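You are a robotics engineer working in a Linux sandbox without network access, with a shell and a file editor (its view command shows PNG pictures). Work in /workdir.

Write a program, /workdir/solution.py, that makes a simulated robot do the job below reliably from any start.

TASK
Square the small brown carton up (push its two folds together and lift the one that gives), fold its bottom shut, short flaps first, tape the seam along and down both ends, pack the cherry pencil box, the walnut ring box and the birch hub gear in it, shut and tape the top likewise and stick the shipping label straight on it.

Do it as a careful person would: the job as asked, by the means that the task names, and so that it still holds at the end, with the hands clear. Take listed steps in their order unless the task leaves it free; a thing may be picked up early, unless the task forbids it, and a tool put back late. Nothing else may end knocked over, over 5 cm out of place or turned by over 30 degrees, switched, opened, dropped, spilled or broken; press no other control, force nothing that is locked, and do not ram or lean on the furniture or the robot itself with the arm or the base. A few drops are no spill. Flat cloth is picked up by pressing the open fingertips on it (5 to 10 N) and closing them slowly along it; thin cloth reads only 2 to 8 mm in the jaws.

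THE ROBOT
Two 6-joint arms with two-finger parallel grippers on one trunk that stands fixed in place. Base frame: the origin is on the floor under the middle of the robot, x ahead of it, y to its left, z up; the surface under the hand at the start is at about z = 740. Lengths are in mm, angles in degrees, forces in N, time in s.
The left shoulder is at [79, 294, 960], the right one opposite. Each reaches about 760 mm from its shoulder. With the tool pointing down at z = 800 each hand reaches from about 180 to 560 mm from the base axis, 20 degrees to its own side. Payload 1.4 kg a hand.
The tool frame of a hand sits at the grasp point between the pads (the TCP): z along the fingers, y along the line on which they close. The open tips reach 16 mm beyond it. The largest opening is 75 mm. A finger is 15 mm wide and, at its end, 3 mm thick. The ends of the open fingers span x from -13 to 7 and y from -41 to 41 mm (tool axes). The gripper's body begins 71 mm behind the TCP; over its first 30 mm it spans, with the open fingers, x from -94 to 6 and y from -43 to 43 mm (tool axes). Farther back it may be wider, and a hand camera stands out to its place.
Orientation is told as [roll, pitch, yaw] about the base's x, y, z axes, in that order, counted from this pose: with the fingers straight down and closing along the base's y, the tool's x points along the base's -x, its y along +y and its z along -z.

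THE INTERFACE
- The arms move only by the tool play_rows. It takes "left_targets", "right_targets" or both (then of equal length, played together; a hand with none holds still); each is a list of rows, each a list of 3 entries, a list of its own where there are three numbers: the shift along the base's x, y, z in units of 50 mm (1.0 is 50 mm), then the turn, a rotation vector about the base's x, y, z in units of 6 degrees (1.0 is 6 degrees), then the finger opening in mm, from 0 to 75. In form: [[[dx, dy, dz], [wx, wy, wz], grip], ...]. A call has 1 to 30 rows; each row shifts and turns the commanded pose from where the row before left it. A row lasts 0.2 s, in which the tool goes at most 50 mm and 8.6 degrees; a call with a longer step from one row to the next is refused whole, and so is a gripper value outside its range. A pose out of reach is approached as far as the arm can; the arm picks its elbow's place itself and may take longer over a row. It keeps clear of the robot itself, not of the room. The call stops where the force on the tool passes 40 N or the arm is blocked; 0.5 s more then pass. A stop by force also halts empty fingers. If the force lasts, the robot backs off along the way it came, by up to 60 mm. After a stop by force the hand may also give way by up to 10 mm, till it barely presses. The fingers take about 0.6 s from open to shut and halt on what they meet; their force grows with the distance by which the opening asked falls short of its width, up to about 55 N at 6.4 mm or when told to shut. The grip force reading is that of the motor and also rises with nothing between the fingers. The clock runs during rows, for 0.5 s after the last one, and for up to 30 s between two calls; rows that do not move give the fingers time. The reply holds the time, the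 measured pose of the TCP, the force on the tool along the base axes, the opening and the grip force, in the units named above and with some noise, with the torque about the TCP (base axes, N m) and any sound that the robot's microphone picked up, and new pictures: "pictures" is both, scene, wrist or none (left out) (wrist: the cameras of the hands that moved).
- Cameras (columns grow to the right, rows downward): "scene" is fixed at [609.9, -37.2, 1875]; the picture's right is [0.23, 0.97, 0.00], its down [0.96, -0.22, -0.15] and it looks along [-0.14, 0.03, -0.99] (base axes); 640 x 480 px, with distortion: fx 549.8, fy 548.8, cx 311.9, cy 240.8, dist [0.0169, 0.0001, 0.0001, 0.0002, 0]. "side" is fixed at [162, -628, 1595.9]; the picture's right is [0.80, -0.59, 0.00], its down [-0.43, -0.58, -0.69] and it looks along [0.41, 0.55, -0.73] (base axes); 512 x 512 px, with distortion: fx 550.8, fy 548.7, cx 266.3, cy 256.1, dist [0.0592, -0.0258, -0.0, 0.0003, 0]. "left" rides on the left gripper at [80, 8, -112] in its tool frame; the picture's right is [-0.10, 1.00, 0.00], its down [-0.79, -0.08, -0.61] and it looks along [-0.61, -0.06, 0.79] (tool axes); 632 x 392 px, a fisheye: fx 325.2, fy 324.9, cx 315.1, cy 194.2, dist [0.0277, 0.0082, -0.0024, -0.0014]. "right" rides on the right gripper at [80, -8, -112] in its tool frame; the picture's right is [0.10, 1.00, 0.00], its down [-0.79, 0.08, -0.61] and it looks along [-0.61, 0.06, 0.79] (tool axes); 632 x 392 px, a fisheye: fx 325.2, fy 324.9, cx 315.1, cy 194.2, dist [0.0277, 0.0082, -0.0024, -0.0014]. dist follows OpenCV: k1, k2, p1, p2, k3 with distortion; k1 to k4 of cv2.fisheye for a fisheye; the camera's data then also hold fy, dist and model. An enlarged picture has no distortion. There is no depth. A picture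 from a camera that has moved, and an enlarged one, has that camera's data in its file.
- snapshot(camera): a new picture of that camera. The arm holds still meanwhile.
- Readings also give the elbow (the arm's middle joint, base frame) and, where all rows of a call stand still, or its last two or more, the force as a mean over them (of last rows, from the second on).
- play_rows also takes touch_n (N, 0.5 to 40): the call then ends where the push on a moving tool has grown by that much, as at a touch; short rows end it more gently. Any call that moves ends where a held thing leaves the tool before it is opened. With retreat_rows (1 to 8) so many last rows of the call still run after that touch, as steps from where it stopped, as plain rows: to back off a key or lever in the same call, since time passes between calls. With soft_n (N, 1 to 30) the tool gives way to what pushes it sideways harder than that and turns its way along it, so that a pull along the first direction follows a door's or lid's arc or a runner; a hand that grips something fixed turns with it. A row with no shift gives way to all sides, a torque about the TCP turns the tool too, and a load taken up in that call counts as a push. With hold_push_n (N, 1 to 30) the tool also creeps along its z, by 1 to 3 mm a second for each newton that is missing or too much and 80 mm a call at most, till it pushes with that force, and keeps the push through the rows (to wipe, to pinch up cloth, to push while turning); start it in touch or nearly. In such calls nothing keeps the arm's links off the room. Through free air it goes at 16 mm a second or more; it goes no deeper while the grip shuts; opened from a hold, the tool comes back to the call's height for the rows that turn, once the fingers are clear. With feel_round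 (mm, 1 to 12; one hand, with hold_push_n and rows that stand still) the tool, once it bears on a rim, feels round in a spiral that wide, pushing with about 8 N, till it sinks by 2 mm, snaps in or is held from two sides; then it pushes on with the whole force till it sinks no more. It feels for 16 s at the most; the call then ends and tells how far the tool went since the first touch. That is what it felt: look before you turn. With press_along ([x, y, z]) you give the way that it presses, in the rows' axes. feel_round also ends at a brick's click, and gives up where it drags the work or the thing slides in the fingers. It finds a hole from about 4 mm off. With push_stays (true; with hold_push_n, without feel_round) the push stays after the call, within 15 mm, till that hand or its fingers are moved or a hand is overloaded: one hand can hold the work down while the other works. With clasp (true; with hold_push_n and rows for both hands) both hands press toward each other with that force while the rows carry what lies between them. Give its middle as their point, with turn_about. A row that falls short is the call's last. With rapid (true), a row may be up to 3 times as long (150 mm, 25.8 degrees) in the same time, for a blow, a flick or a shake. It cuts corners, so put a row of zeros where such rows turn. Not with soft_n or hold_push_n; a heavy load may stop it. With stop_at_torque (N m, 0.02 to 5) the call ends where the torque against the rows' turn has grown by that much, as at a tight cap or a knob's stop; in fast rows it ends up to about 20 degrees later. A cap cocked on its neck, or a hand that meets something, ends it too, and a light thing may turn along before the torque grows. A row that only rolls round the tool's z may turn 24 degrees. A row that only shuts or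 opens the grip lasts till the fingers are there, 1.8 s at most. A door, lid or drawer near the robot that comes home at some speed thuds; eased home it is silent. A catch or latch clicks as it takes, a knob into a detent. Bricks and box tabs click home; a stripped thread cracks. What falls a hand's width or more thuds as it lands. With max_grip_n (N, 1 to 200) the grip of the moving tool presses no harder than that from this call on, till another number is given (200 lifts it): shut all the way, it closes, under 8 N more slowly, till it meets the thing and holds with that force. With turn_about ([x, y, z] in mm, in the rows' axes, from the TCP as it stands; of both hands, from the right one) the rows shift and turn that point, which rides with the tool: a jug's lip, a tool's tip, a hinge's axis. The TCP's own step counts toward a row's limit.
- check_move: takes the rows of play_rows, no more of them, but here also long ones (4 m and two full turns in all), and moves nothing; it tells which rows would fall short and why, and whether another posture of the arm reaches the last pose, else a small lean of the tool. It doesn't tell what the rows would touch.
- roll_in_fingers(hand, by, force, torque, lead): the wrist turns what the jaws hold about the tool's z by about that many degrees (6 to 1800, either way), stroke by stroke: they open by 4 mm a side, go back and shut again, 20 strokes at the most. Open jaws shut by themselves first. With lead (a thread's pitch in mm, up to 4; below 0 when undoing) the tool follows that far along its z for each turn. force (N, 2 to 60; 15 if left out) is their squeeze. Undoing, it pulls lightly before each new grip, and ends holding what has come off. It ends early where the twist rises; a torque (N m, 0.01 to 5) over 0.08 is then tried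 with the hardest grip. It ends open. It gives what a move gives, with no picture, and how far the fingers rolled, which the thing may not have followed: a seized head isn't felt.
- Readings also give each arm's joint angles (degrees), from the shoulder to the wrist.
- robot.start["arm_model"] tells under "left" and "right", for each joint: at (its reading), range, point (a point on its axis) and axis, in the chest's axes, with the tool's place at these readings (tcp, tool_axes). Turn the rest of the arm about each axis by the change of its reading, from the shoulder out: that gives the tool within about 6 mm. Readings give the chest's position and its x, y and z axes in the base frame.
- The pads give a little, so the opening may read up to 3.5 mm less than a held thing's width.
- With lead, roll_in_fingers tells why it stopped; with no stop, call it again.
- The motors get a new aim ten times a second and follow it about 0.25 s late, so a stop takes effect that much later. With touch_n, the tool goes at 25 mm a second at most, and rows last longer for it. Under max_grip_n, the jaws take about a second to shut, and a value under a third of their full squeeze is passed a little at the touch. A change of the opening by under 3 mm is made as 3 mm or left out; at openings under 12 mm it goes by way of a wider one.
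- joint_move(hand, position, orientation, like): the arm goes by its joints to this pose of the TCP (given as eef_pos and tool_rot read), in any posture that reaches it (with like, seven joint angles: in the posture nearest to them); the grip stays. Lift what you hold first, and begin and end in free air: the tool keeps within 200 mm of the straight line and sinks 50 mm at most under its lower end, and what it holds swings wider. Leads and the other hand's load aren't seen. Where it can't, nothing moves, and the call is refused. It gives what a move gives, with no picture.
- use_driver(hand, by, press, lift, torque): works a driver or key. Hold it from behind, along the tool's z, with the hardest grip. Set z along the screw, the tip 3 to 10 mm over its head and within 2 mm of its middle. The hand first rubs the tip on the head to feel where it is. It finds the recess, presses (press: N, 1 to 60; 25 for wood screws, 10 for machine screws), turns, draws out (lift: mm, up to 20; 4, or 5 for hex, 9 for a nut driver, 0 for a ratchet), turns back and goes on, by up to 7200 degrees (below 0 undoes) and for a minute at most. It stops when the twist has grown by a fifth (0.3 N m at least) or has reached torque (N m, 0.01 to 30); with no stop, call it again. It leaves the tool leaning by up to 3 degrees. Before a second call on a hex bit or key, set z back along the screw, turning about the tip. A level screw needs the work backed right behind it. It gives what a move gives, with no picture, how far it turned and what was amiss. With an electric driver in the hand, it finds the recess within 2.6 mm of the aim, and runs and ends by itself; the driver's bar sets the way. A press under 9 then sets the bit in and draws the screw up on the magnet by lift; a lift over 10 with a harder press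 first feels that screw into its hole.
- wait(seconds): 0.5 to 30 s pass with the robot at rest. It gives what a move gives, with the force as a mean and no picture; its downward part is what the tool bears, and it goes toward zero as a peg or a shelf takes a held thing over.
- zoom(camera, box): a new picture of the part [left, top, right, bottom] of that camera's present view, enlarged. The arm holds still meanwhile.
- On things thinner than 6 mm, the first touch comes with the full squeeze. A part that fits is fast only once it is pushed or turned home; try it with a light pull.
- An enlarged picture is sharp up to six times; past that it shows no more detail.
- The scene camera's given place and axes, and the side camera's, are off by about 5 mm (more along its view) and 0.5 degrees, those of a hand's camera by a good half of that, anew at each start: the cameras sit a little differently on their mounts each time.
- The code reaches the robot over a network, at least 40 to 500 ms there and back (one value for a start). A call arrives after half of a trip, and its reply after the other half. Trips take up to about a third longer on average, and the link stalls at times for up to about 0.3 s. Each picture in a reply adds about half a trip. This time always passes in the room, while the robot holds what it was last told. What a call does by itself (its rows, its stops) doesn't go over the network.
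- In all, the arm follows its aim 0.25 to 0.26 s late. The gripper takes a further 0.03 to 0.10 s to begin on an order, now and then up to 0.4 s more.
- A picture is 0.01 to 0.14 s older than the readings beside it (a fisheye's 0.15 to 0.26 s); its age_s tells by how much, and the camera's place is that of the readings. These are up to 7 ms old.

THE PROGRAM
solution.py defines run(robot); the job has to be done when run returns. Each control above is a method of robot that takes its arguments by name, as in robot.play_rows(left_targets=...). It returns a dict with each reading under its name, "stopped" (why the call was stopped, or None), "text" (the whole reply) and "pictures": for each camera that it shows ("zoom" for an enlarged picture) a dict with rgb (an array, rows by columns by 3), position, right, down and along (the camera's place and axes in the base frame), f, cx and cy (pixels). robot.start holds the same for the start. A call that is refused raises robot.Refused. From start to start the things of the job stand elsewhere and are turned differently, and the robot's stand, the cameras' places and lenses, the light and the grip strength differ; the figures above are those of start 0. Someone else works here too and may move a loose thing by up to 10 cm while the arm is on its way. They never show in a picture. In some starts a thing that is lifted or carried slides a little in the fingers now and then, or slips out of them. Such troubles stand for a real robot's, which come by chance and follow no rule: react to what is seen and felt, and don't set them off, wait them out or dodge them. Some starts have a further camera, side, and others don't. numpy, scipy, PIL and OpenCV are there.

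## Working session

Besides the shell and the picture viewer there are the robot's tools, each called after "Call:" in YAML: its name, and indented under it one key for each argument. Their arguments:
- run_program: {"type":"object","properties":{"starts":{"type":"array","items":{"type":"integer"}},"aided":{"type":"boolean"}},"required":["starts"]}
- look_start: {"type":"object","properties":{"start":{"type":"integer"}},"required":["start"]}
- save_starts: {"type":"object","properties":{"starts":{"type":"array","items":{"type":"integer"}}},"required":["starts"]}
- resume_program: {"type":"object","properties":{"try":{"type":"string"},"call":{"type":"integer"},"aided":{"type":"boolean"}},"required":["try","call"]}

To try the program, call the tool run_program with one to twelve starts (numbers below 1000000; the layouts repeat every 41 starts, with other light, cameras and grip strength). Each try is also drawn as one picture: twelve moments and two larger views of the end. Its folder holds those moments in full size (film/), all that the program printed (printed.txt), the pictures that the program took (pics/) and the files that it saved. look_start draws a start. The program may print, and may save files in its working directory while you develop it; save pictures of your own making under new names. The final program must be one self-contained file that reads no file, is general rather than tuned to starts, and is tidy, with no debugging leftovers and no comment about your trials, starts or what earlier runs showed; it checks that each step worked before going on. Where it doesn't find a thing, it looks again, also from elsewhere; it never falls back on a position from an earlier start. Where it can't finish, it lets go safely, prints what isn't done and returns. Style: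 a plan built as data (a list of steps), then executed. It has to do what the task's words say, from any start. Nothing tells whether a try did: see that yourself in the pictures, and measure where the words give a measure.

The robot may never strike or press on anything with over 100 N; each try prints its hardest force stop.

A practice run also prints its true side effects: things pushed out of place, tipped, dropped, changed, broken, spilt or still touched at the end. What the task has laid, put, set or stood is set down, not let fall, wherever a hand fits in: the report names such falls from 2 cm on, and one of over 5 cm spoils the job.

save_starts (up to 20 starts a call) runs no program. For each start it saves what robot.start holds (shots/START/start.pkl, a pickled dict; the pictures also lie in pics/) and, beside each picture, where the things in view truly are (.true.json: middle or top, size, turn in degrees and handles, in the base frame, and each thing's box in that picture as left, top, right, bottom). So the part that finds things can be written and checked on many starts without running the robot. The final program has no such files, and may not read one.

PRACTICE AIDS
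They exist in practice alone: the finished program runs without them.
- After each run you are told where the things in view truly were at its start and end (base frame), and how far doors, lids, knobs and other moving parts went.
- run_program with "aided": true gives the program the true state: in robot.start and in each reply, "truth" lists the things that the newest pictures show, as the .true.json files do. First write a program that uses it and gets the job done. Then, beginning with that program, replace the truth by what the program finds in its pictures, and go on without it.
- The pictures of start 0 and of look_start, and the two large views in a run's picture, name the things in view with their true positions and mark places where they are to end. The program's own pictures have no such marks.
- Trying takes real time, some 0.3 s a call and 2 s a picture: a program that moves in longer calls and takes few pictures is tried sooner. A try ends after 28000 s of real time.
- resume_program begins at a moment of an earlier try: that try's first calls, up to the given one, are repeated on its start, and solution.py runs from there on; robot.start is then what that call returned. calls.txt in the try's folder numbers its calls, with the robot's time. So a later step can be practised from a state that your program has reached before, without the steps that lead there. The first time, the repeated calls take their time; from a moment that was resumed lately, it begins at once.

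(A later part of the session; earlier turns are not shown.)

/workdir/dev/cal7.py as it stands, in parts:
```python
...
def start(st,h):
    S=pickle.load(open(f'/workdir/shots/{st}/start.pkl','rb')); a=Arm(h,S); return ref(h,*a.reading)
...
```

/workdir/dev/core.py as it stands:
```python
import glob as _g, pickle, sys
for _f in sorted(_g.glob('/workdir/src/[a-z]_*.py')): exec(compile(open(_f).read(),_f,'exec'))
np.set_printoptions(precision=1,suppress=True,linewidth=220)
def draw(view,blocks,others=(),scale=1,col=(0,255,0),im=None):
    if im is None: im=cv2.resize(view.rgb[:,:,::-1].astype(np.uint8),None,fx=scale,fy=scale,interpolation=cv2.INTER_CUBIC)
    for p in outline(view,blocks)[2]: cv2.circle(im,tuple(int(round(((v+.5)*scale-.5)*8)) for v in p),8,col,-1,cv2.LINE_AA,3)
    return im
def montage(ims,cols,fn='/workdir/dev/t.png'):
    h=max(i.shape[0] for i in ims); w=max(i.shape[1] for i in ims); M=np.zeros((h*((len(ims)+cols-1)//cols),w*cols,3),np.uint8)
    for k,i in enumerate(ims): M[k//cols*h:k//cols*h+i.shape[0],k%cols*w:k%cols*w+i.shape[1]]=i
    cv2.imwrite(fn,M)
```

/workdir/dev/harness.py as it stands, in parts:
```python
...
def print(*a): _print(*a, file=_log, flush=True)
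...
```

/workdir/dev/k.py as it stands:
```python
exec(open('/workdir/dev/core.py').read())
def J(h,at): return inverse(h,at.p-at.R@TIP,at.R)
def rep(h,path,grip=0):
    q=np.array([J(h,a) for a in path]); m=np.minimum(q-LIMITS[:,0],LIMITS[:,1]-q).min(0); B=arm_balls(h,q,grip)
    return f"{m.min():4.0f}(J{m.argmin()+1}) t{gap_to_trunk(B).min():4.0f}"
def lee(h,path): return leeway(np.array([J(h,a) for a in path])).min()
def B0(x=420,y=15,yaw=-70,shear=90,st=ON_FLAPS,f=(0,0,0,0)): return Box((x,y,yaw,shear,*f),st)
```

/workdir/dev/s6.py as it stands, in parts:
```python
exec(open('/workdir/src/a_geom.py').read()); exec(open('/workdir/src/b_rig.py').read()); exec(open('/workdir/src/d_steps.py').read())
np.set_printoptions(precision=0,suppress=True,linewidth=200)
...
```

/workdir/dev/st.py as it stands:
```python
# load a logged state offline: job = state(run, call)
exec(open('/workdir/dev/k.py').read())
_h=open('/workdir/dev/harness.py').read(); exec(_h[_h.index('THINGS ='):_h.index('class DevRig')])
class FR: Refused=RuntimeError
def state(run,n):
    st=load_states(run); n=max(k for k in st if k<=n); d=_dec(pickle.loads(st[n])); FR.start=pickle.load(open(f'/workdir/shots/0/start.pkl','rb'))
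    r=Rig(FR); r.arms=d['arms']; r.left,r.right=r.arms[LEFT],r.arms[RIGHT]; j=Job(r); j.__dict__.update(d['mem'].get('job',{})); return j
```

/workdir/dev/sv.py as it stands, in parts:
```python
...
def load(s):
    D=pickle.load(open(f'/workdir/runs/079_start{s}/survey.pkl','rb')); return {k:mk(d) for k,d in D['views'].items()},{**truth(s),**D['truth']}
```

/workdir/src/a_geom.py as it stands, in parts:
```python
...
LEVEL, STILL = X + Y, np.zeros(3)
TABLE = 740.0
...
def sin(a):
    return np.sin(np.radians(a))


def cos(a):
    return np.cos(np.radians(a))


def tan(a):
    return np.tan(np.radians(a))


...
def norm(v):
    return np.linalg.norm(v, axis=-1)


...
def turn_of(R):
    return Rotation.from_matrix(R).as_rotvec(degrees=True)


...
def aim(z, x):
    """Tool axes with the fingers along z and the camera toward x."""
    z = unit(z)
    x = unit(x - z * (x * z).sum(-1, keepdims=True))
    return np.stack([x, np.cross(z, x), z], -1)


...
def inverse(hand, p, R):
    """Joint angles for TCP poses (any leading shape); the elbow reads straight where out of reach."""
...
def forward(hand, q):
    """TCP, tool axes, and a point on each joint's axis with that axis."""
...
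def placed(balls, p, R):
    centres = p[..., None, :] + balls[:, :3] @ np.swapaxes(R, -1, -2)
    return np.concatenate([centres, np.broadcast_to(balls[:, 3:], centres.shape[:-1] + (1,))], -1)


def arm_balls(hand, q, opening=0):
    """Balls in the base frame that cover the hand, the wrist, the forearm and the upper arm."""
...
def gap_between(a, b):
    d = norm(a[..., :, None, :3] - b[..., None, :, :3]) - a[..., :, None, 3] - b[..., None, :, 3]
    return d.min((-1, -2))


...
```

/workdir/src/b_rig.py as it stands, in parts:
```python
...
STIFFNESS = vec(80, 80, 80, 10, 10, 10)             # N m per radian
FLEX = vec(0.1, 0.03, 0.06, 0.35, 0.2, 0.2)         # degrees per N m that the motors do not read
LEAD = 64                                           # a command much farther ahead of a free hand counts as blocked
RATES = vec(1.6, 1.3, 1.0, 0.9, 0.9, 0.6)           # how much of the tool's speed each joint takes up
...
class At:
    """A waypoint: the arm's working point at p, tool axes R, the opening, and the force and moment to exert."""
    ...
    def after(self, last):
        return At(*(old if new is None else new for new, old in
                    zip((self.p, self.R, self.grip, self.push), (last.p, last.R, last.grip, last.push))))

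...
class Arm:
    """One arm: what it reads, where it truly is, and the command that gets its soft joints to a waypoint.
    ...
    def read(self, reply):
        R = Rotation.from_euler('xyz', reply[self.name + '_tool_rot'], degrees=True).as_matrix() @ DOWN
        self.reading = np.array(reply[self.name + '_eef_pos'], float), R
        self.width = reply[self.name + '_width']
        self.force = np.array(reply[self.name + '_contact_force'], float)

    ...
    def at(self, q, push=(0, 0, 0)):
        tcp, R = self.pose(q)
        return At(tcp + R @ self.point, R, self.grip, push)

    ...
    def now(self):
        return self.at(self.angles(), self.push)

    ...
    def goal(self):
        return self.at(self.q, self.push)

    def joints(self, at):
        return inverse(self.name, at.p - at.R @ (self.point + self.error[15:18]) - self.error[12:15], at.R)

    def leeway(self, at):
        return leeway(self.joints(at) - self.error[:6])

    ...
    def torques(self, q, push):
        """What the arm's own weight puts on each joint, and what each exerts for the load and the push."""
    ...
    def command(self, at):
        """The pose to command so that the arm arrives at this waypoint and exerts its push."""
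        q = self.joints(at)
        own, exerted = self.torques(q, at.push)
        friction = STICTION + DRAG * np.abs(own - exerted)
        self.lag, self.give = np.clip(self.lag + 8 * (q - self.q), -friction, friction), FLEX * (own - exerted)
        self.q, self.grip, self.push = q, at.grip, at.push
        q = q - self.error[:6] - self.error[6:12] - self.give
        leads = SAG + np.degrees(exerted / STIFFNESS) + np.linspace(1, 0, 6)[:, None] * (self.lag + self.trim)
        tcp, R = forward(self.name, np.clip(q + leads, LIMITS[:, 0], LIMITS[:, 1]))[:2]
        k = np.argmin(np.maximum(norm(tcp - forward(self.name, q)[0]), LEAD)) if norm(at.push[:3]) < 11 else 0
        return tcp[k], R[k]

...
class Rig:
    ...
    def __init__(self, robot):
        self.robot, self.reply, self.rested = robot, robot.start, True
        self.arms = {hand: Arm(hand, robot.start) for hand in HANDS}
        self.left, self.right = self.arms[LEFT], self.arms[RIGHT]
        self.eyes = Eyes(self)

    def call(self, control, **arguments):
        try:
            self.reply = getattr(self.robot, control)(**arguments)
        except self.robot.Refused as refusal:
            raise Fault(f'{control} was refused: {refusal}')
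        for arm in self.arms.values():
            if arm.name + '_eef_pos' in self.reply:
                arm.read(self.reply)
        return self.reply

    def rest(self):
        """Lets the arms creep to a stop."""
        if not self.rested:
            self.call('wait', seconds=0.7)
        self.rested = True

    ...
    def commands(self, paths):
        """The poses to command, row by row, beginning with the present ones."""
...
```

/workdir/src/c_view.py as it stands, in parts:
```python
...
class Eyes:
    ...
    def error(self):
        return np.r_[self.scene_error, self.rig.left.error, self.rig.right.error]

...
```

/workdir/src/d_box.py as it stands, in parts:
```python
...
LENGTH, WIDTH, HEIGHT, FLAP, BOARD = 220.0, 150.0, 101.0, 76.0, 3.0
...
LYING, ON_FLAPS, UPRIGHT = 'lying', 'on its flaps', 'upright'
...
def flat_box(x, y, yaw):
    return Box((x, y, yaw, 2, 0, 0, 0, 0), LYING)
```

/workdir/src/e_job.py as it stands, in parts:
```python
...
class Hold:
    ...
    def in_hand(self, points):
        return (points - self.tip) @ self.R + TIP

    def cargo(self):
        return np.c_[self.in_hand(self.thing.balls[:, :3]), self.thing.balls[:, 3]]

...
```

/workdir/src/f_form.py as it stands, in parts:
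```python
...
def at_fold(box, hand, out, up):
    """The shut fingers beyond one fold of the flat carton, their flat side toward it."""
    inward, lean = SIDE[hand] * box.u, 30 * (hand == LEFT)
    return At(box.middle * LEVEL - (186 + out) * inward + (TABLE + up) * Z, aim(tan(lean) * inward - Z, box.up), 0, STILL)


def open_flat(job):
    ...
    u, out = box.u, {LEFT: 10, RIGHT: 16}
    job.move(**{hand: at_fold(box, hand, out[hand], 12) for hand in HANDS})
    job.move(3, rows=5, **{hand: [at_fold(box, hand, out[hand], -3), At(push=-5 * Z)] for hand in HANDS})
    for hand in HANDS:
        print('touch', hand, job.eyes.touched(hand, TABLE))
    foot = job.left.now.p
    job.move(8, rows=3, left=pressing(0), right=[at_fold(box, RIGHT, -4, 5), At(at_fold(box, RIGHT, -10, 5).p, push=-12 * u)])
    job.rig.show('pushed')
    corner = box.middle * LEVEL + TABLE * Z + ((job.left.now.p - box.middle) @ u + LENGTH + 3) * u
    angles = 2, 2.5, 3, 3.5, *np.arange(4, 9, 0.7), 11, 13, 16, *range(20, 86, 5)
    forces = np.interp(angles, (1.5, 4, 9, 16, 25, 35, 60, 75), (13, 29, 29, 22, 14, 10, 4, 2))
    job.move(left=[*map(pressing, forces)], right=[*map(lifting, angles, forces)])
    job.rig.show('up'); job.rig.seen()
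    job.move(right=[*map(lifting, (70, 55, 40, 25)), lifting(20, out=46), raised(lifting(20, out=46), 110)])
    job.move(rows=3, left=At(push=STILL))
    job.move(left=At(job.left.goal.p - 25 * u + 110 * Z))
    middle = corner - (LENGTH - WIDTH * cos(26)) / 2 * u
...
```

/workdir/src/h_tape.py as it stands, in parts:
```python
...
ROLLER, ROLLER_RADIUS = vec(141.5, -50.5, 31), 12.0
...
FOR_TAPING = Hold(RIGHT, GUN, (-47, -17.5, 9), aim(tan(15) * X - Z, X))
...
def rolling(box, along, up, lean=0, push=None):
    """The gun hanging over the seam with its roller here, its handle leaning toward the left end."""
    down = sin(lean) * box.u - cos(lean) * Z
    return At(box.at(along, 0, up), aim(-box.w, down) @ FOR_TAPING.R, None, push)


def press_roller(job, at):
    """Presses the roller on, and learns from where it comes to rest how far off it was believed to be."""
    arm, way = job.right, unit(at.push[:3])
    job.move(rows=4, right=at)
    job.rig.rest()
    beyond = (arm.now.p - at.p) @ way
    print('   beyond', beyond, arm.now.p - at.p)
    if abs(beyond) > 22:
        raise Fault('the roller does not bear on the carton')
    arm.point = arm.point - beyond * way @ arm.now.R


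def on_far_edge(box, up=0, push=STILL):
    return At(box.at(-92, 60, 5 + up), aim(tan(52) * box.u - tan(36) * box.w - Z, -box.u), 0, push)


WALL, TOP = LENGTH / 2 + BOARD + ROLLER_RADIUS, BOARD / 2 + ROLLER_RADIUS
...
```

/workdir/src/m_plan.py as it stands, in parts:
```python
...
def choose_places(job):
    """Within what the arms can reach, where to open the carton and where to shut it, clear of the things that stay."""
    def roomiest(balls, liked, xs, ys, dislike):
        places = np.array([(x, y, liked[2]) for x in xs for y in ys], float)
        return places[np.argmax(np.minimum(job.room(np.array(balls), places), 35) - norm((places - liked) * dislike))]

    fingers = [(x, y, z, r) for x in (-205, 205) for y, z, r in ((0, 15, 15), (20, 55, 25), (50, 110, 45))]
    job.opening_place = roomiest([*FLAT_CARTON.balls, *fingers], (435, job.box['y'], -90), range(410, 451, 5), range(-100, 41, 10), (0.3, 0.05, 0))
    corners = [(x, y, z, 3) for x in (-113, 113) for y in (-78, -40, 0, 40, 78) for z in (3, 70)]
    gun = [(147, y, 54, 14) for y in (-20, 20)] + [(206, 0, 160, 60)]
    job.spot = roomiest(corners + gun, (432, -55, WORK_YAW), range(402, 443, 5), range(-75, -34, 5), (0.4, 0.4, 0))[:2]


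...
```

```bash
cd /workdir; cat > dev/b1.py <<'E'
exec(open('/workdir/dev/st.py').read())
import sys
for run,n in (('091_start1',107),('091_start1',133),('091_start25',99),('091_start5',134),('091_start35',186)):
    j=state(run,n); box=j.box; u=box.u; foot=j.left.goal.p
    def pressing(force): return At(foot, push=max(force - 7, 6) * u - 18 * Z)
    corner = box.middle * LEVEL + TABLE * Z + ((j.left.now.p - box.middle) @ u + LENGTH + 3) * u
    def lifting(angle, force=0, out=6):
        return At(corner + (out + WIDTH * cos(angle)) * u + (1 + WIDTH * sin(angle) - np.interp(angle, (10, 60), (0, 18))) * Z,
                  aim(-tan(np.interp(angle, (28, 70, 90), (0, 5, 20))) * u - Z, box.up), 0, -force * u)
    angles = 2, 2.5, 3, 3.5, *np.arange(4, 9, 0.7), 11
    forces = np.interp(angles, (1.5, 4, 9, 16, 25, 35, 60, 75), (13, 29, 29, 22, 14, 10, 4, 2))
    r0=j.right.reading; l0=j.left.reading; g=j.left.goal
    P=j.rig.commands({LEFT:[pressing(f).after(g) for f in forces], RIGHT:[lifting(a,f) for a,f in zip(angles,forces)]})
    print(run,n)
    print(' R', [ (int(norm(p[0]-r0[0])), int(norm(turn_of(p[1]@r0[1].T)))) for p in P[RIGHT]])
    print(' L', [ (int(norm(p[0]-l0[0])), int(norm(turn_of(p[1]@l0[1].T)))) for p in P[LEFT]])
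    print('  lag', P[RIGHT][8][0]-r0[0], turn_of(P[RIGHT][8][1]@r0[1].T))
    k=state(run,n+1); print('  after', k.right.reading[0]-r0[0], k.right.force, k.left.reading[0]-l0[0], k.left.force)
E
python3 dev/b1.py; grep -h -B0 "blocked" runs/0[6-9]*/log.txt | sed 's/.*>> //' | cut -c1-90 | sort | uniq -c | sort -rn | head -20
```

```text
091_start1 107
 R [(77, 14), (91, 18), (107, 22), (125, 26), (144, 29), (165, 33), (187, 37), (191, 38), (193, 38), (194, 38), (195, 38), (196, 38), (197, 38), (198, 38), (189, 35)]
 L [(37, 4), (35, 2), (35, 2), (41, 4), (49, 6), (60, 9), (71, 12), (71, 12), (71, 12), (71, 12), (71, 12), (71, 12), (71, 12), (71, 12), (64, 10)]
  lag [  2.2 172.6  87.6] [37.3 -3.4  8.1]
  after [-0.8  2.1 10.1] [ 1.9 -1.6 -0.3] [0.6 3.9 2.8] [-0.3  5.7  4. ]
091_start1 133
 R [(81, 15), (88, 20), (96, 24), (114, 27), (133, 31), (154, 35), (176, 39), (181, 40), (184, 40), (186, 40), (188, 40), (190, 40), (193, 40), (196, 40), (190, 37)]
 L [(39, 5), (35, 3), (33, 3), (34, 4), (40, 6), (50, 9), (61, 12), (61, 12), (61, 12), (61, 12), (61, 12), (61, 12), (61, 12), (61, 12), (54, 10)]
  lag [ 11.2 160.6  89.1] [39.1 -3.7  8. ]
  after [ 0.5 -2.7  1.9] [-0.2 -1.6  0.3] [0.2 1.7 3.3] [-0.9  3.6  2.4]
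091_start25 99
 R [(76, 14), (90, 21), (107, 24), (125, 27), (145, 31), (165, 35), (170, 35), (171, 36), (173, 36), (176, 36), (178, 36), (181, 36), (183, 36), (177, 33)]
 L [(36, 5), (31, 3), (31, 3), (36, 5), (45, 7), (56, 10), (56, 10), (56, 10), (56, 10), (56, 10), (56, 10), (56, 10), (56, 10), (49, 8)]
  lag [  9.5 152.7  82.8] [35.6 -2.7  4.7]
  after [ 2.2  0.2 10.7] [ 0.6 -2.5  0.3] [1.3 2.8 2.6] [0.9 3.4 1.9]
091_start5 134
 R [(70, 13), (73, 17), (94, 21), (116, 25), (136, 29), (156, 33), (160, 33), (162, 33), (165, 33), (167, 33), (170, 33), (172, 33), (175, 33), (170, 31)]
 L [(41, 5), (41, 3), (44, 4), (51, 6), (61, 9), (72, 12), (72, 12), (72, 12), (72, 12), (72, 12), (72, 12), (72, 12), (72, 12), (65, 10)]
  lag [ -4.1 151.6  65. ] [33.3 -0.5  5.8]
  after [ -4.8 127.6 134.2] [ 3.4 -0.8  2.7] [ 0.3 -0.2 -0.4] [ 1.3  6.8 17.6]
091_start35 186
 R [(71, 13), (71, 15), (88, 18), (106, 22), (125, 25), (143, 29), (146, 29), (148, 29), (150, 29), (152, 29), (155, 29), (157, 29), (160, 29), (155, 27)]
 L [(44, 4), (43, 4), (45, 4), (52, 5), (61, 8), (73, 11), (73, 11), (73, 11), (73, 11), (73, 11), (73, 11), (73, 11), (73, 11), (66, 9)]
  lag [ -6.3 138.5  58.1] [29.5  1.   1.9]
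  after [ -1.  128.2 140.7] [ 4.7 -2.3  1.6] [-0.3 -0.5 -0.1] [ 0.5  7.7 18.8]
     20 --
      7 Could not open the flat carton: the move was cut short: stopped in row 8 (right hand): the
      5 ['stopped in row 8 (right hand): the arm was blocked; the commanded pose is now the measur
      3 ['stopped in row 9 (right hand): the arm was blocked; the commanded pose is now the measur
      3 Could not open the flat carton: the move was cut short: stopped in row 9 (right hand): the
      2 ['stops so far: 1', 'stopped in row 5 (left hand): the arm was blocked (hand on something 
      2 ['stopped in row 8 (right hand): the arm was blocked (hand on something outside); the comm
      2 <run_path>.Fault: the move was cut short: stopped in row 5 (left hand): the arm was blocke
      1 ['stops so far: 4', 'stopped in row 5 (left hand): the arm was blocked; the commanded pose
      1 ['stops so far: 3', 'stopped in row 5 (left hand): the arm was blocked; the commanded pose
      1 ['stops so far: 2', 'stopped in row 5 (left hand): the arm was blocked; the commanded pose
      1 ['stops so far: 1', 'stopped in row 6 (left hand): the arm was blocked (hand on something 
      1 ['stops so far: 1', 'stopped in row 4 (right hand): the arm was blocked (hand on something
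      1 ['stopped in row 25 (right hand): the arm was blocked (hand on something outside); the com
      1 ['stopped in row 1 (right hand): the arm was blocked; the commanded pose is now the measur
      1 Could not tape the bottom's seam along and down both ends: the move was cut short: stopped
      1 Could not open the flat carton: the move was cut short: stopped in row 4 (right hand): the
      1 Could not open the flat carton: the move was cut short: stopped in row 25 (right hand): th
```

```bash
cd /workdir; cat >> dev/b1.py <<'E'
    q0=inverse(RIGHT,*r0)
    for i in (0,5,6,8): print('   dq',i, inverse(RIGHT,*P[RIGHT][i][:2])-q0)
    print('   trim',j.right.trim,'lag',j.right.lag,'err',j.right.error[:6], 'q0',q0)
E
python3 dev/b1.py | grep -E "start|dq|trim"; sed -n 1,200p src/a_geom.py | grep -n "def \|^[A-Z]" | head -70
```

```text
091_start1 107
   dq 0 [  4.4   0.8  -2.2  -4.8 -12.9   4.6]
   dq 5 [  8.   -4.4  -2.2 -10.4 -28.6   7.4]
   dq 6 [  9.   -4.8  -3.  -11.7 -31.9   8.2]
   dq 8 [  9.2  -5.2  -4.1 -11.1 -31.9   8.2]
   trim [0. 0. 0. 0. 0. 0.] lag [ 1.3 -1.8 -1.5  1.8 -1.6  1. ] err [ 0.1 -0.5  0.2  2.5 -0.8 -1.7] q0 [18.5 44.6 95.2 37.4 91.4 19.9]
091_start1 133
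   dq 0 [  4.3   1.   -3.1  -5.  -13.8   4.5]
   dq 5 [  5.1  -4.6  -2.2 -10.8 -30.6   4.7]
   dq 6 [  6.2  -4.9  -3.  -12.  -33.9   5.5]
   dq 8 [  6.5  -5.4  -4.1 -11.4 -33.9   5.9]
   trim [0. 0. 0. 0. 0. 0.] lag [ 1.3 -1.8 -1.5  1.8 -1.6  1. ] err [ 0.1 -0.5  0.1  2.6 -0.7 -1.8] q0 [20.  45.4 94.  38.4 93.2 21.4]
091_start25 99
   dq 0 [  4.4   1.   -2.4  -3.7 -13.7   4.7]
   dq 5 [  6.9  -4.2  -2.9  -8.8 -32.1   8.1]
   dq 6 [  7.1  -4.4  -3.7  -8.5 -32.1   8.1]
   dq 8 [  7.5  -4.9  -3.9  -7.9 -32.1   8.1]
   trim [0. 0. 0. 0. 0. 0.] lag [ 1.3 -1.7 -1.3  1.6 -1.6  1. ] err [ 0.  -0.5  0.7  0.4  1.  -4.4] q0 [14.6 42.7 98.4 38.  88.9 18.9]
091_start5 134
   dq 0 [  4.2   0.1  -1.5  -2.3 -12.3   4.2]
   dq 5 [  7.3  -3.3  -1.7  -5.9 -31.2   6.1]
   dq 6 [  7.4  -3.5  -2.4  -5.6 -31.2   6.2]
   dq 8 [  7.8  -3.9  -2.7  -5.1 -31.2   6.6]
   trim [0. 0. 0. 0. 0. 0.] lag [ 1.3 -1.8 -1.2  1.5 -0.7  1. ] err [-0.5 -0.   0.4  1.  -2.5 -3.3] q0 [12.4 46.9 89.4 40.9 92.3 14.5]
091_start35 186
   dq 0 [  4.3  -1.8  -0.7  -0.8 -12.6   4.3]
   dq 5 [  7.4  -3.4  -0.8  -1.  -28.9   7.6]
   dq 6 [  7.6  -3.6  -1.2  -0.7 -28.9   7.8]
   dq 8 [  8.   -4.1  -1.4  -0.1 -28.9   8. ]
   trim [0. 0. 0. 0. 0. 0.] lag [ 1.3 -1.7 -1.   1.2  1.6  1. ] err [-0.3 -0.1  0.8 -0.   1.   0.5] q0 [ 4.1 45.4 93.4 40.3 87.9  2.9]
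13:HANDS = LEFT, RIGHT = 'left', 'right'
14:SIDE = {LEFT: 1, RIGHT: -1}
15:OTHER = {LEFT: RIGHT, RIGHT: LEFT}
16:X, Y, Z = np.eye(3)
17:DOWN = np.diag([-1.0, 1.0, -1.0])
18:LEVEL, STILL = X + Y, np.zeros(3)
19:TABLE = 740.0
22:def vec(*x):
26:def sin(a):
30:def cos(a):
34:def tan(a):
38:def atan2(y, x):
42:def wrap(a, period=360):
46:def norm(v):
50:def unit(v):
54:def turn(v):
59:def turn_of(R):
63:def heading(yaw):
67:def yaw_of(v):
71:def aim(z, x):
78:def tool(yaw, lean=0, roll=0):
85:TIP = vec(-3, 0, 16)
86:UPPER, FORE, FORE_BEND, WRIST, HAND, OFFSET = 264.0, 252.24, 13.76, 74.0, 166.3, 44.0
87:LIMITS = np.array([[-148, 173], [-88, 118], [20, 175], [-88, 88], [2, 178], [-118, 118]])
90:def inverse(hand, p, R):
109:def forward(hand, q):
130:def leeway(q):
135:def hand_balls(hand, opening):
146:def placed(balls, p, R):
151:def arm_balls(hand, q, opening=0):
161:def gap_to_box(balls, low, high, origin=np.zeros(3), axes=np.eye(3)):
167:def gap_between(a, b):
172:def gap_to_trunk(balls):
```

```bash
cd /workdir; cat dev/all.py | head -70; cat dev/k.py | head -30; sed -n 128,179p src/a_geom.py
```

```text
# kinematic dry run of the whole plan on all layouts
exec(open('/workdir/dev/k.py').read())
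import traceback,time
LAY=pickle.load(open('/workdir/dev/lay.pkl','rb')); P_=print
class FR: Refused=RuntimeError
def forearm_gap(a,b): return np.minimum(gap_between(a[...,:33,:],b[...,33:,:]),gap_between(a[...,30:,:],b))
def edge_balls(blocks): return np.vstack([np.c_[b.points(np.array(list(itertools.product((-1,-.5,0,.5,1),(0,),(-1,0,1))))),np.full(15,1.5)] for b in blocks])
class WRig(Rig):
    def __init__(s): Rig.__init__(s,FR); s.log={}; s.n=0; s.tag=''; s.eyes.touched=lambda *a:0; s.eyes.look=lambda *a,**k:None; s.rows=0
    def rest(s): pass
    def settle(s,*a,**k): pass
    show=seen=dlook=keep=lambda *a,**k: None
    def note(s,k,v): r=s.log.setdefault(s.tag,{}); r[k]=min(r.get(k,999),int(v))
    def play(s,paths,pictures='none',**kw):
        B={}; j=s.job; free=traceback.extract_stack()[-2].name=='glide'; s.rows+=len(next(iter(paths.values())))+3
        for h in HANDS:
            a=s.arms[h]; path=paths.get(h,[a.goal]); q=np.array([a.joints(at) for at in path]); B[h]=b=arm_balls(h,q,path[-1].grip)
            if h in paths:
                m=np.minimum(q-LIMITS[:,0],LIMITS[:,1]-q).min(0)
                if m.min()<3: s.note(f'{h[0]}J{m.argmin()+1}',m.min())
                if m.min()<-3: raise Fault('reach')
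                if (g:=gap_to_trunk(b).min())<12: s.note(h[0]+'trunk',g)
                if a.cargo is not None: b=np.concatenate([b,placed(a.cargo,*forward(h,q)[:2])],-2)
                fr=[f.name for f in traceback.extract_stack()]
                for t,p in [*j.places.items()]+[(None,None)]*(j.table is not None):
                    if t is not None and (t is getattr(j,'last',None) and {'pick','put'}&set(fr) or t is LABEL and 'take_label' in fr): continue
                    if (g:=min(x.gap(b).min() for x in (t.blocks(p) if t else j.walls())))<10: s.note(h[0]+':'+(t.name[:4] if t else 'wall'),g)
                a.q,a.grip,a.push=q[-1],path[-1].grip,path[-1].push; a.give=0*a.give; a.reading=forward(h,a.q)[:2]; a.width=max(a.grip,2.6)
        if not free and s.tag!='fold_short_flaps' and (g:=forearm_gap(B[LEFT],B[RIGHT]).min())<40: s.note('fore',g)
        if j.box.shear>5:
            for t,p in j.places.items():
                if (g:=min(x.gap(edge_balls(j.box.plates())) for x in t.blocks(p)))<10: s.note('C:'+t.name[:4],g)
        return {'stopped':None,'text':''}
class WJob(Job):
    def fit_box(s,*a,**k): return True
    def fit_thing(s,v,t): s.last=t; return True
    def seek(s,name,fits,*a):
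        if name!='label' or not hasattr(s,'label'): fits([])
    see=where=lambda *a: None
holds_it=lambda *a:True
_put=put
def put(job,hold,place): _put(job,hold,place); job.moves.append(f"{hold.thing.name[:4]}{hold.hand[0].upper()}{np.round(place).astype(int).tolist()}".replace(' ',''))
def dry(s,steps=None):
    global print
    FR.start=pickle.load(open(f'/workdir/shots/{s}/start.pkl','rb')); j=WJob(WRig()); j.rig.job=j; L=LAY[s]; j.table=L['table']; j.box=Box(L['box'],LYING); j.moves=[]
    j.places={t:L[t.name] for t in (PLACARD,GUN,LABEL,*ITEMS)}; print=lambda *a:None; err=''; t=time.time()
    try:
        j.park(*HANDS); j.rig.log={}
        for st in PLAN[2:steps]:
            for a in st.actions: j.rig.tag=getattr(a,'func',a).__name__; a(j)
    except Fault as e: err=f'FAULT {j.rig.tag}: {e}'
    finally: print=P_
    return f"{s:2d} {j.opening_place.astype(int).tolist()[:2]}{j.spot.astype(int).tolist()} {' '.join(m for k,m in enumerate(j.moves) if m[:4]!='tape' or all(x[:4]!='tape' for x in j.moves[:k]))} | "+' | '.join(k+' '+' '.join(f'{a}={b}' for a,b in v.items()) for k,v in j.rig.log.items())+' '+err
if __name__=='__main__':
    import multiprocessing as mp
    with mp.get_context('fork').Pool(2) as p:
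        for r in p.imap(dry,list(map(int,sys.argv[1:])) or range(40)): print(r,flush=True)
exec(open('/workdir/dev/core.py').read())
def J(h,at): return inverse(h,at.p-at.R@TIP,at.R)
def rep(h,path,grip=0):
    q=np.array([J(h,a) for a in path]); m=np.minimum(q-LIMITS[:,0],LIMITS[:,1]-q).min(0); B=arm_balls(h,q,grip)
    return f"{m.min():4.0f}(J{m.argmin()+1}) t{gap_to_trunk(B).min():4.0f}"
def lee(h,path): return leeway(np.array([J(h,a) for a in path])).min()
def B0(x=420,y=15,yaw=-70,shear=90,st=ON_FLAPS,f=(0,0,0,0)): return Box((x,y,yaw,shear,*f),st)


def leeway(q):
    """Degrees left to the nearest joint limit."""
    return np.minimum(q - LIMITS[:, 0], LIMITS[:, 1] - q).min(-1)


def hand_balls(hand, opening):
    """Balls (x, y, z, radius) in tool axes that cover the gripper and its camera."""
    finger = [(-3, 2, 10, 6), (-8, 4, -8, 11), (-12, 7, -32, 17), (-38, 7, -45, 14),
              (-12, 9, -58, 18), (-44, 9, -60, 16), (-74, 9, -62, 13)]
    balls = [(x, s * (y + opening / 2), z, r) for x, y, z, r in finger for s in (-1, 1)]
    balls += [(x, y, -86, 17) for x in (-79, -44, -9) for y in (-28, 0, 28)]
    balls += [(-44, 0, -118, 31), (-44, 0, -145, 33), (-44, 0, -170, 42)]
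    balls += [(x, 8 * SIDE[hand], -120, r) for x, r in ((10, 8), (35, 8), (58, 8), (86, 19))]
    return np.array(balls, float)


def placed(balls, p, R):
    centres = p[..., None, :] + balls[:, :3] @ np.swapaxes(R, -1, -2)
    return np.concatenate([centres, np.broadcast_to(balls[:, 3:], centres.shape[:-1] + (1,))], -1)


def arm_balls(hand, q, opening=0):
    """Balls in the base frame that cover the hand, the wrist, the forearm and the upper arm."""
    p, R, P, axes = forward(hand, q)
    links = [(P[..., 4, :] + 68 * SIDE[hand] * axes[..., 4, :], 42), (P[..., 3, :], 48), ((P[..., 3, :] + P[..., 4, :]) / 2, 48)]
    links += [(P[..., 2, :] * (1 - t) + P[..., 3, :] * t, 34) for t in (0, .25, .5, .75)]
    links += [(P[..., 2, :] * (1 - t) + P[..., 1, :] * t, 36) for t in (.2, .4)]
    links = np.stack([np.concatenate([c, np.full(c.shape[:-1] + (1,), r)], -1) for c, r in links], -2)
    return np.concatenate([placed(hand_balls(hand, opening), p, R), links], -2)


def gap_to_box(balls, low, high, origin=np.zeros(3), axes=np.eye(3)):
    p = (balls[..., :3] - origin) @ axes
    d = np.maximum(np.asarray(low) - p, p - np.asarray(high))
    return (norm(np.maximum(d, 0)) + np.minimum(d.max(-1), 0) - balls[..., 3]).min(-1)


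def gap_between(a, b):
    d = norm(a[..., :, None, :3] - b[..., None, :, :3]) - a[..., :, None, 3] - b[..., None, :, 3]
    return d.min((-1, -2))


def gap_to_trunk(balls):
    gap = PLATFORM.gap(balls)
    for x, y, r in ((-45, 0, 30), (60, 300, 60), (60, -300, 60)):
        top = np.inf if y == 0 else 965
        d = np.hypot(np.hypot(balls[..., 0] - x, balls[..., 1] - y), np.maximum(balls[..., 2] - top, 0))
        gap = np.minimum(gap, (d - r - balls[..., 3]).min(-1))
    return gap
```

```bash
cd /workdir; cat > dev/o17.py <<'E'
exec(open('/workdir/dev/k.py').read())
def forearm_gap(a,b): return np.minimum(gap_between(a[...,:33,:],b[...,33:,:]),gap_between(a[...,30:,:],b))
pt=FOR_TAPING.in_hand(ROLLER); cargo=FOR_TAPING.cargo()
def edge(box,al,ac,a,b): return At(box.at(al,ac,5), aim(tan(a)*box.u-tan(b)*box.w-Z,-box.u),0,STILL)
for al,ac,a,b in ((-92,60,52,36),(-70,60,52,36),(-70,55,52,36),(-50,55,52,36),(-60,56,55,38),(-60,56,48,38),(-30,55,52,38),(-75,52,52,40)):
  out=[]
  for spot in ((432,-55),(402,-35),(402,-75)):
    for st in (ON_FLAPS,UPRIGHT):
      for yaw in (-39,-45):
        box=B0(*spot,yaw,90,st,(90,)*4); ql=J(LEFT,edge(box,al,ac,a,b)); BL=arm_balls(LEFT,ql,0)
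        P=[(45,TOP,0),(10,TOP,12),(-30,TOP,25),(-65,TOP,37),(22-WALL,TOP,50),(-WALL,-9,55),(-WALL,-50,55),(-WALL-12,-53,22),(-WALL-35,0,15)]
        qs=np.array([inverse(RIGHT,r.p-r.R@pt,r.R) for r in (rolling(box,*p) for p in P)]); BR=arm_balls(RIGHT,qs,22); G=placed(cargo,*forward(RIGHT,qs)[:2])
        out.append((leeway(ql),forearm_gap(BL,BR).min(),gap_between(BL,G).min(),gap_between(BL,BR).min()))
  o=np.array(out); print(al,ac,a,b,'lee/fore/gun/any',o.min(0),'nominal',o[0],o[2])
E
python3 dev/o17.py
```

```text
-92 60 52 36 lee/fore/gun/any [36.8 62.3 25.5 61.6] nominal [49.6 67.9 25.5 61.6] [45.2 67.9 25.5 61.6]
-70 60 52 36 lee/fore/gun/any [41.6 59.7 26.  59.7] nominal [50.4 66.2 26.  66.2] [50.4 66.2 26.  66.2]
-70 55 52 36 lee/fore/gun/any [41.1 57.1 21.1 57.1] nominal [51.  61.8 21.1 61.8] [49.8 61.8 21.1 61.8]
-50 55 52 36 lee/fore/gun/any [45.6 54.8 21.5 54.8] nominal [51.6 62.7 21.5 62.7] [51.6 62.7 21.5 62.7]
-60 56 55 38 lee/fore/gun/any [40.8 57.1 21.1 57.1] nominal [50.1 62.7 21.1 62.7] [49.6 62.7 21.1 62.7]
-60 56 48 38 lee/fore/gun/any [43.1 52.7 21.4 52.7] nominal [48.1 72.8 21.4 72.8] [48.1 72.8 21.4 72.8]
-30 55 52 38 lee/fore/gun/any [44.6 47.5 20.5 47.5] nominal [50.2 67.7 20.5 67.7] [50.2 67.7 20.5 67.7]
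-75 52 52 40 lee/fore/gun/any [41.1 59.3 20.1 59.3] nominal [47.  68.3 20.1 63.2] [47.  68.3 20.1 63.2]
```

```bash
cd /workdir; cp -r src src_bak6; python3 - <<'E'
import re
def sub(f,a,b,n=1):
    s=open(f).read(); assert a in s,(f,a); open(f,'w').write(s.replace(a,b,n))
f='src/b_rig.py'
sub(f,"LEAD = 64                                           # a command much farther ahead of a free hand counts as blocked",
"LEAD, WIND = 64, 31.5                               # a command more mm ahead of a free hand, or degrees of any, counts as blocked")
sub(f,"""        own, exerted = self.torques(q, at.push)
        friction""","""        own, exerted = self.torques(q, at.push)
        exerted /= max(1, norm(np.degrees(exerted / STIFFNESS) @ forward(self.name, q)[3]) / (WIND - 2))
        friction""")
sub(f,"        self.robot, self.reply, self.rested = robot, robot.start, True","        self.robot, self.reply, self.rested, self.heard = robot, robot.start, True, set()")
sub(f,"""                arm.read(self.reply)
        return self.reply""","""                arm.read(self.reply)
        self.heard.update(re.findall(r'\\w+', ' '.join(re.findall('heard:(.*)', self.reply['text']))))
        return self.reply""")
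f='src/f_form.py'
sub(f,"corner = box.middle * LEVEL + TABLE * Z + ((job.left.now.p - box.middle) @ u + LENGTH + 3) * u","job.rig.rest()\n    corner = box.middle * LEVEL + TABLE * Z + ((job.right.now.p - box.middle) @ u - WIDTH - 3) * u")
f='src/m_plan.py'
sub(f,"(435, job.box['y'], -90), range(410, 451, 5), range(-100, 41, 10), (0.3, 0.05, 0))","(435, -50, -90), range(410, 451, 5), range(-100, 41, 10), (0.3, 0.05, 0))")
f='src/h_tape.py'
sub(f,"At(box.at(-92, 60, 5 + up), aim(tan(52) * box.u - tan(36) * box.w - Z, -box.u), 0, push)","At(box.at(-62, 56, 5 + up), aim(tan(52) * box.u - tan(37) * box.w - Z, -box.u), 0, push)")
E
cat > dev/b2.py <<'E'
exec(open('/workdir/dev/k.py').read())
FR=type('FR',(),{}); st=pickle.load(open('/workdir/shots/0/start.pkl','rb'))
for x,y in ((410,40),(410,0),(410,-50),(435,0),(435,-50),(435,-80)):
  for yaw in (-90,-84):
    a=Arm(RIGHT,st); box=flat_box(x,y,yaw); at=at_fold(box,RIGHT,0,12); at=At(at.p,at.R,0,-29*box.u); q=a.joints(at); own,ex=a.torques(q,at.push)
    w=norm(np.degrees(ex/STIFFNESS)@forward(RIGHT,q)[3]); print(x,y,yaw,'wind',round(w,1),'F',round(29/max(1,w/(WIND-2)),1),q)
E
python3 dev/b2.py; grep -n "heard" runs/091_start5/printed.txt | head -3; sed -n 1,140p src/c_view.py | grep -n "^def \|^class " 
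```

```text
410 40 -90 wind 34.7 F 24.7 [21.5 45.5 91.1 43.4 90.  21.5]
410 40 -84 wind 32.6 F 26.2 [21.2 49.3 83.8 46.9 90.  15.2]
410 0 -90 wind 32.9 F 26.0 [16.3 43.1 95.6 41.3 90.  16.3]
410 0 -84 wind 31.4 F 27.3 [16.2 46.8 88.6 44.6 90.  10.2]
410 -50 -90 wind 31.2 F 27.4 [ 9.3 41.2 99.2 39.6 90.   9.3]
410 -50 -84 wind 30.4 F 28.1 [ 9.6 44.7 92.6 42.7 90.   3.6]
435 0 -90 wind 32.6 F 26.2 [15.3 47.6 87.1 45.3 90.  15.3]
435 0 -84 wind 31.2 F 27.4 [15.3 51.6 79.4 49.  90.   9.3]
435 -50 -90 wind 31.1 F 27.5 [ 8.7 45.6 90.9 43.5 90.   8.7]
435 -50 -84 wind 30.4 F 28.1 [ 9.  49.5 83.6 47.  90.   3. ]
435 -80 -90 wind 30.5 F 28.0 [ 4.7 45.  92.1 42.9 90.   4.7]
435 -80 -84 wind 30.3 F 28.2 [ 5.2 48.7 85.  46.3 90.  -0.8]
5:class View:
77:def gripper_hulls(opening):
86:def sample(image, pixels):
92:def warmth(rgb):
100:def faint_warmth(rgb):
104:def redness(rgb):
109:def lightness(rgb):
114:def coolness(rgb):
120:def paleness(rgb):
126:def outline(view, blocks, step=7, whole=False):
```

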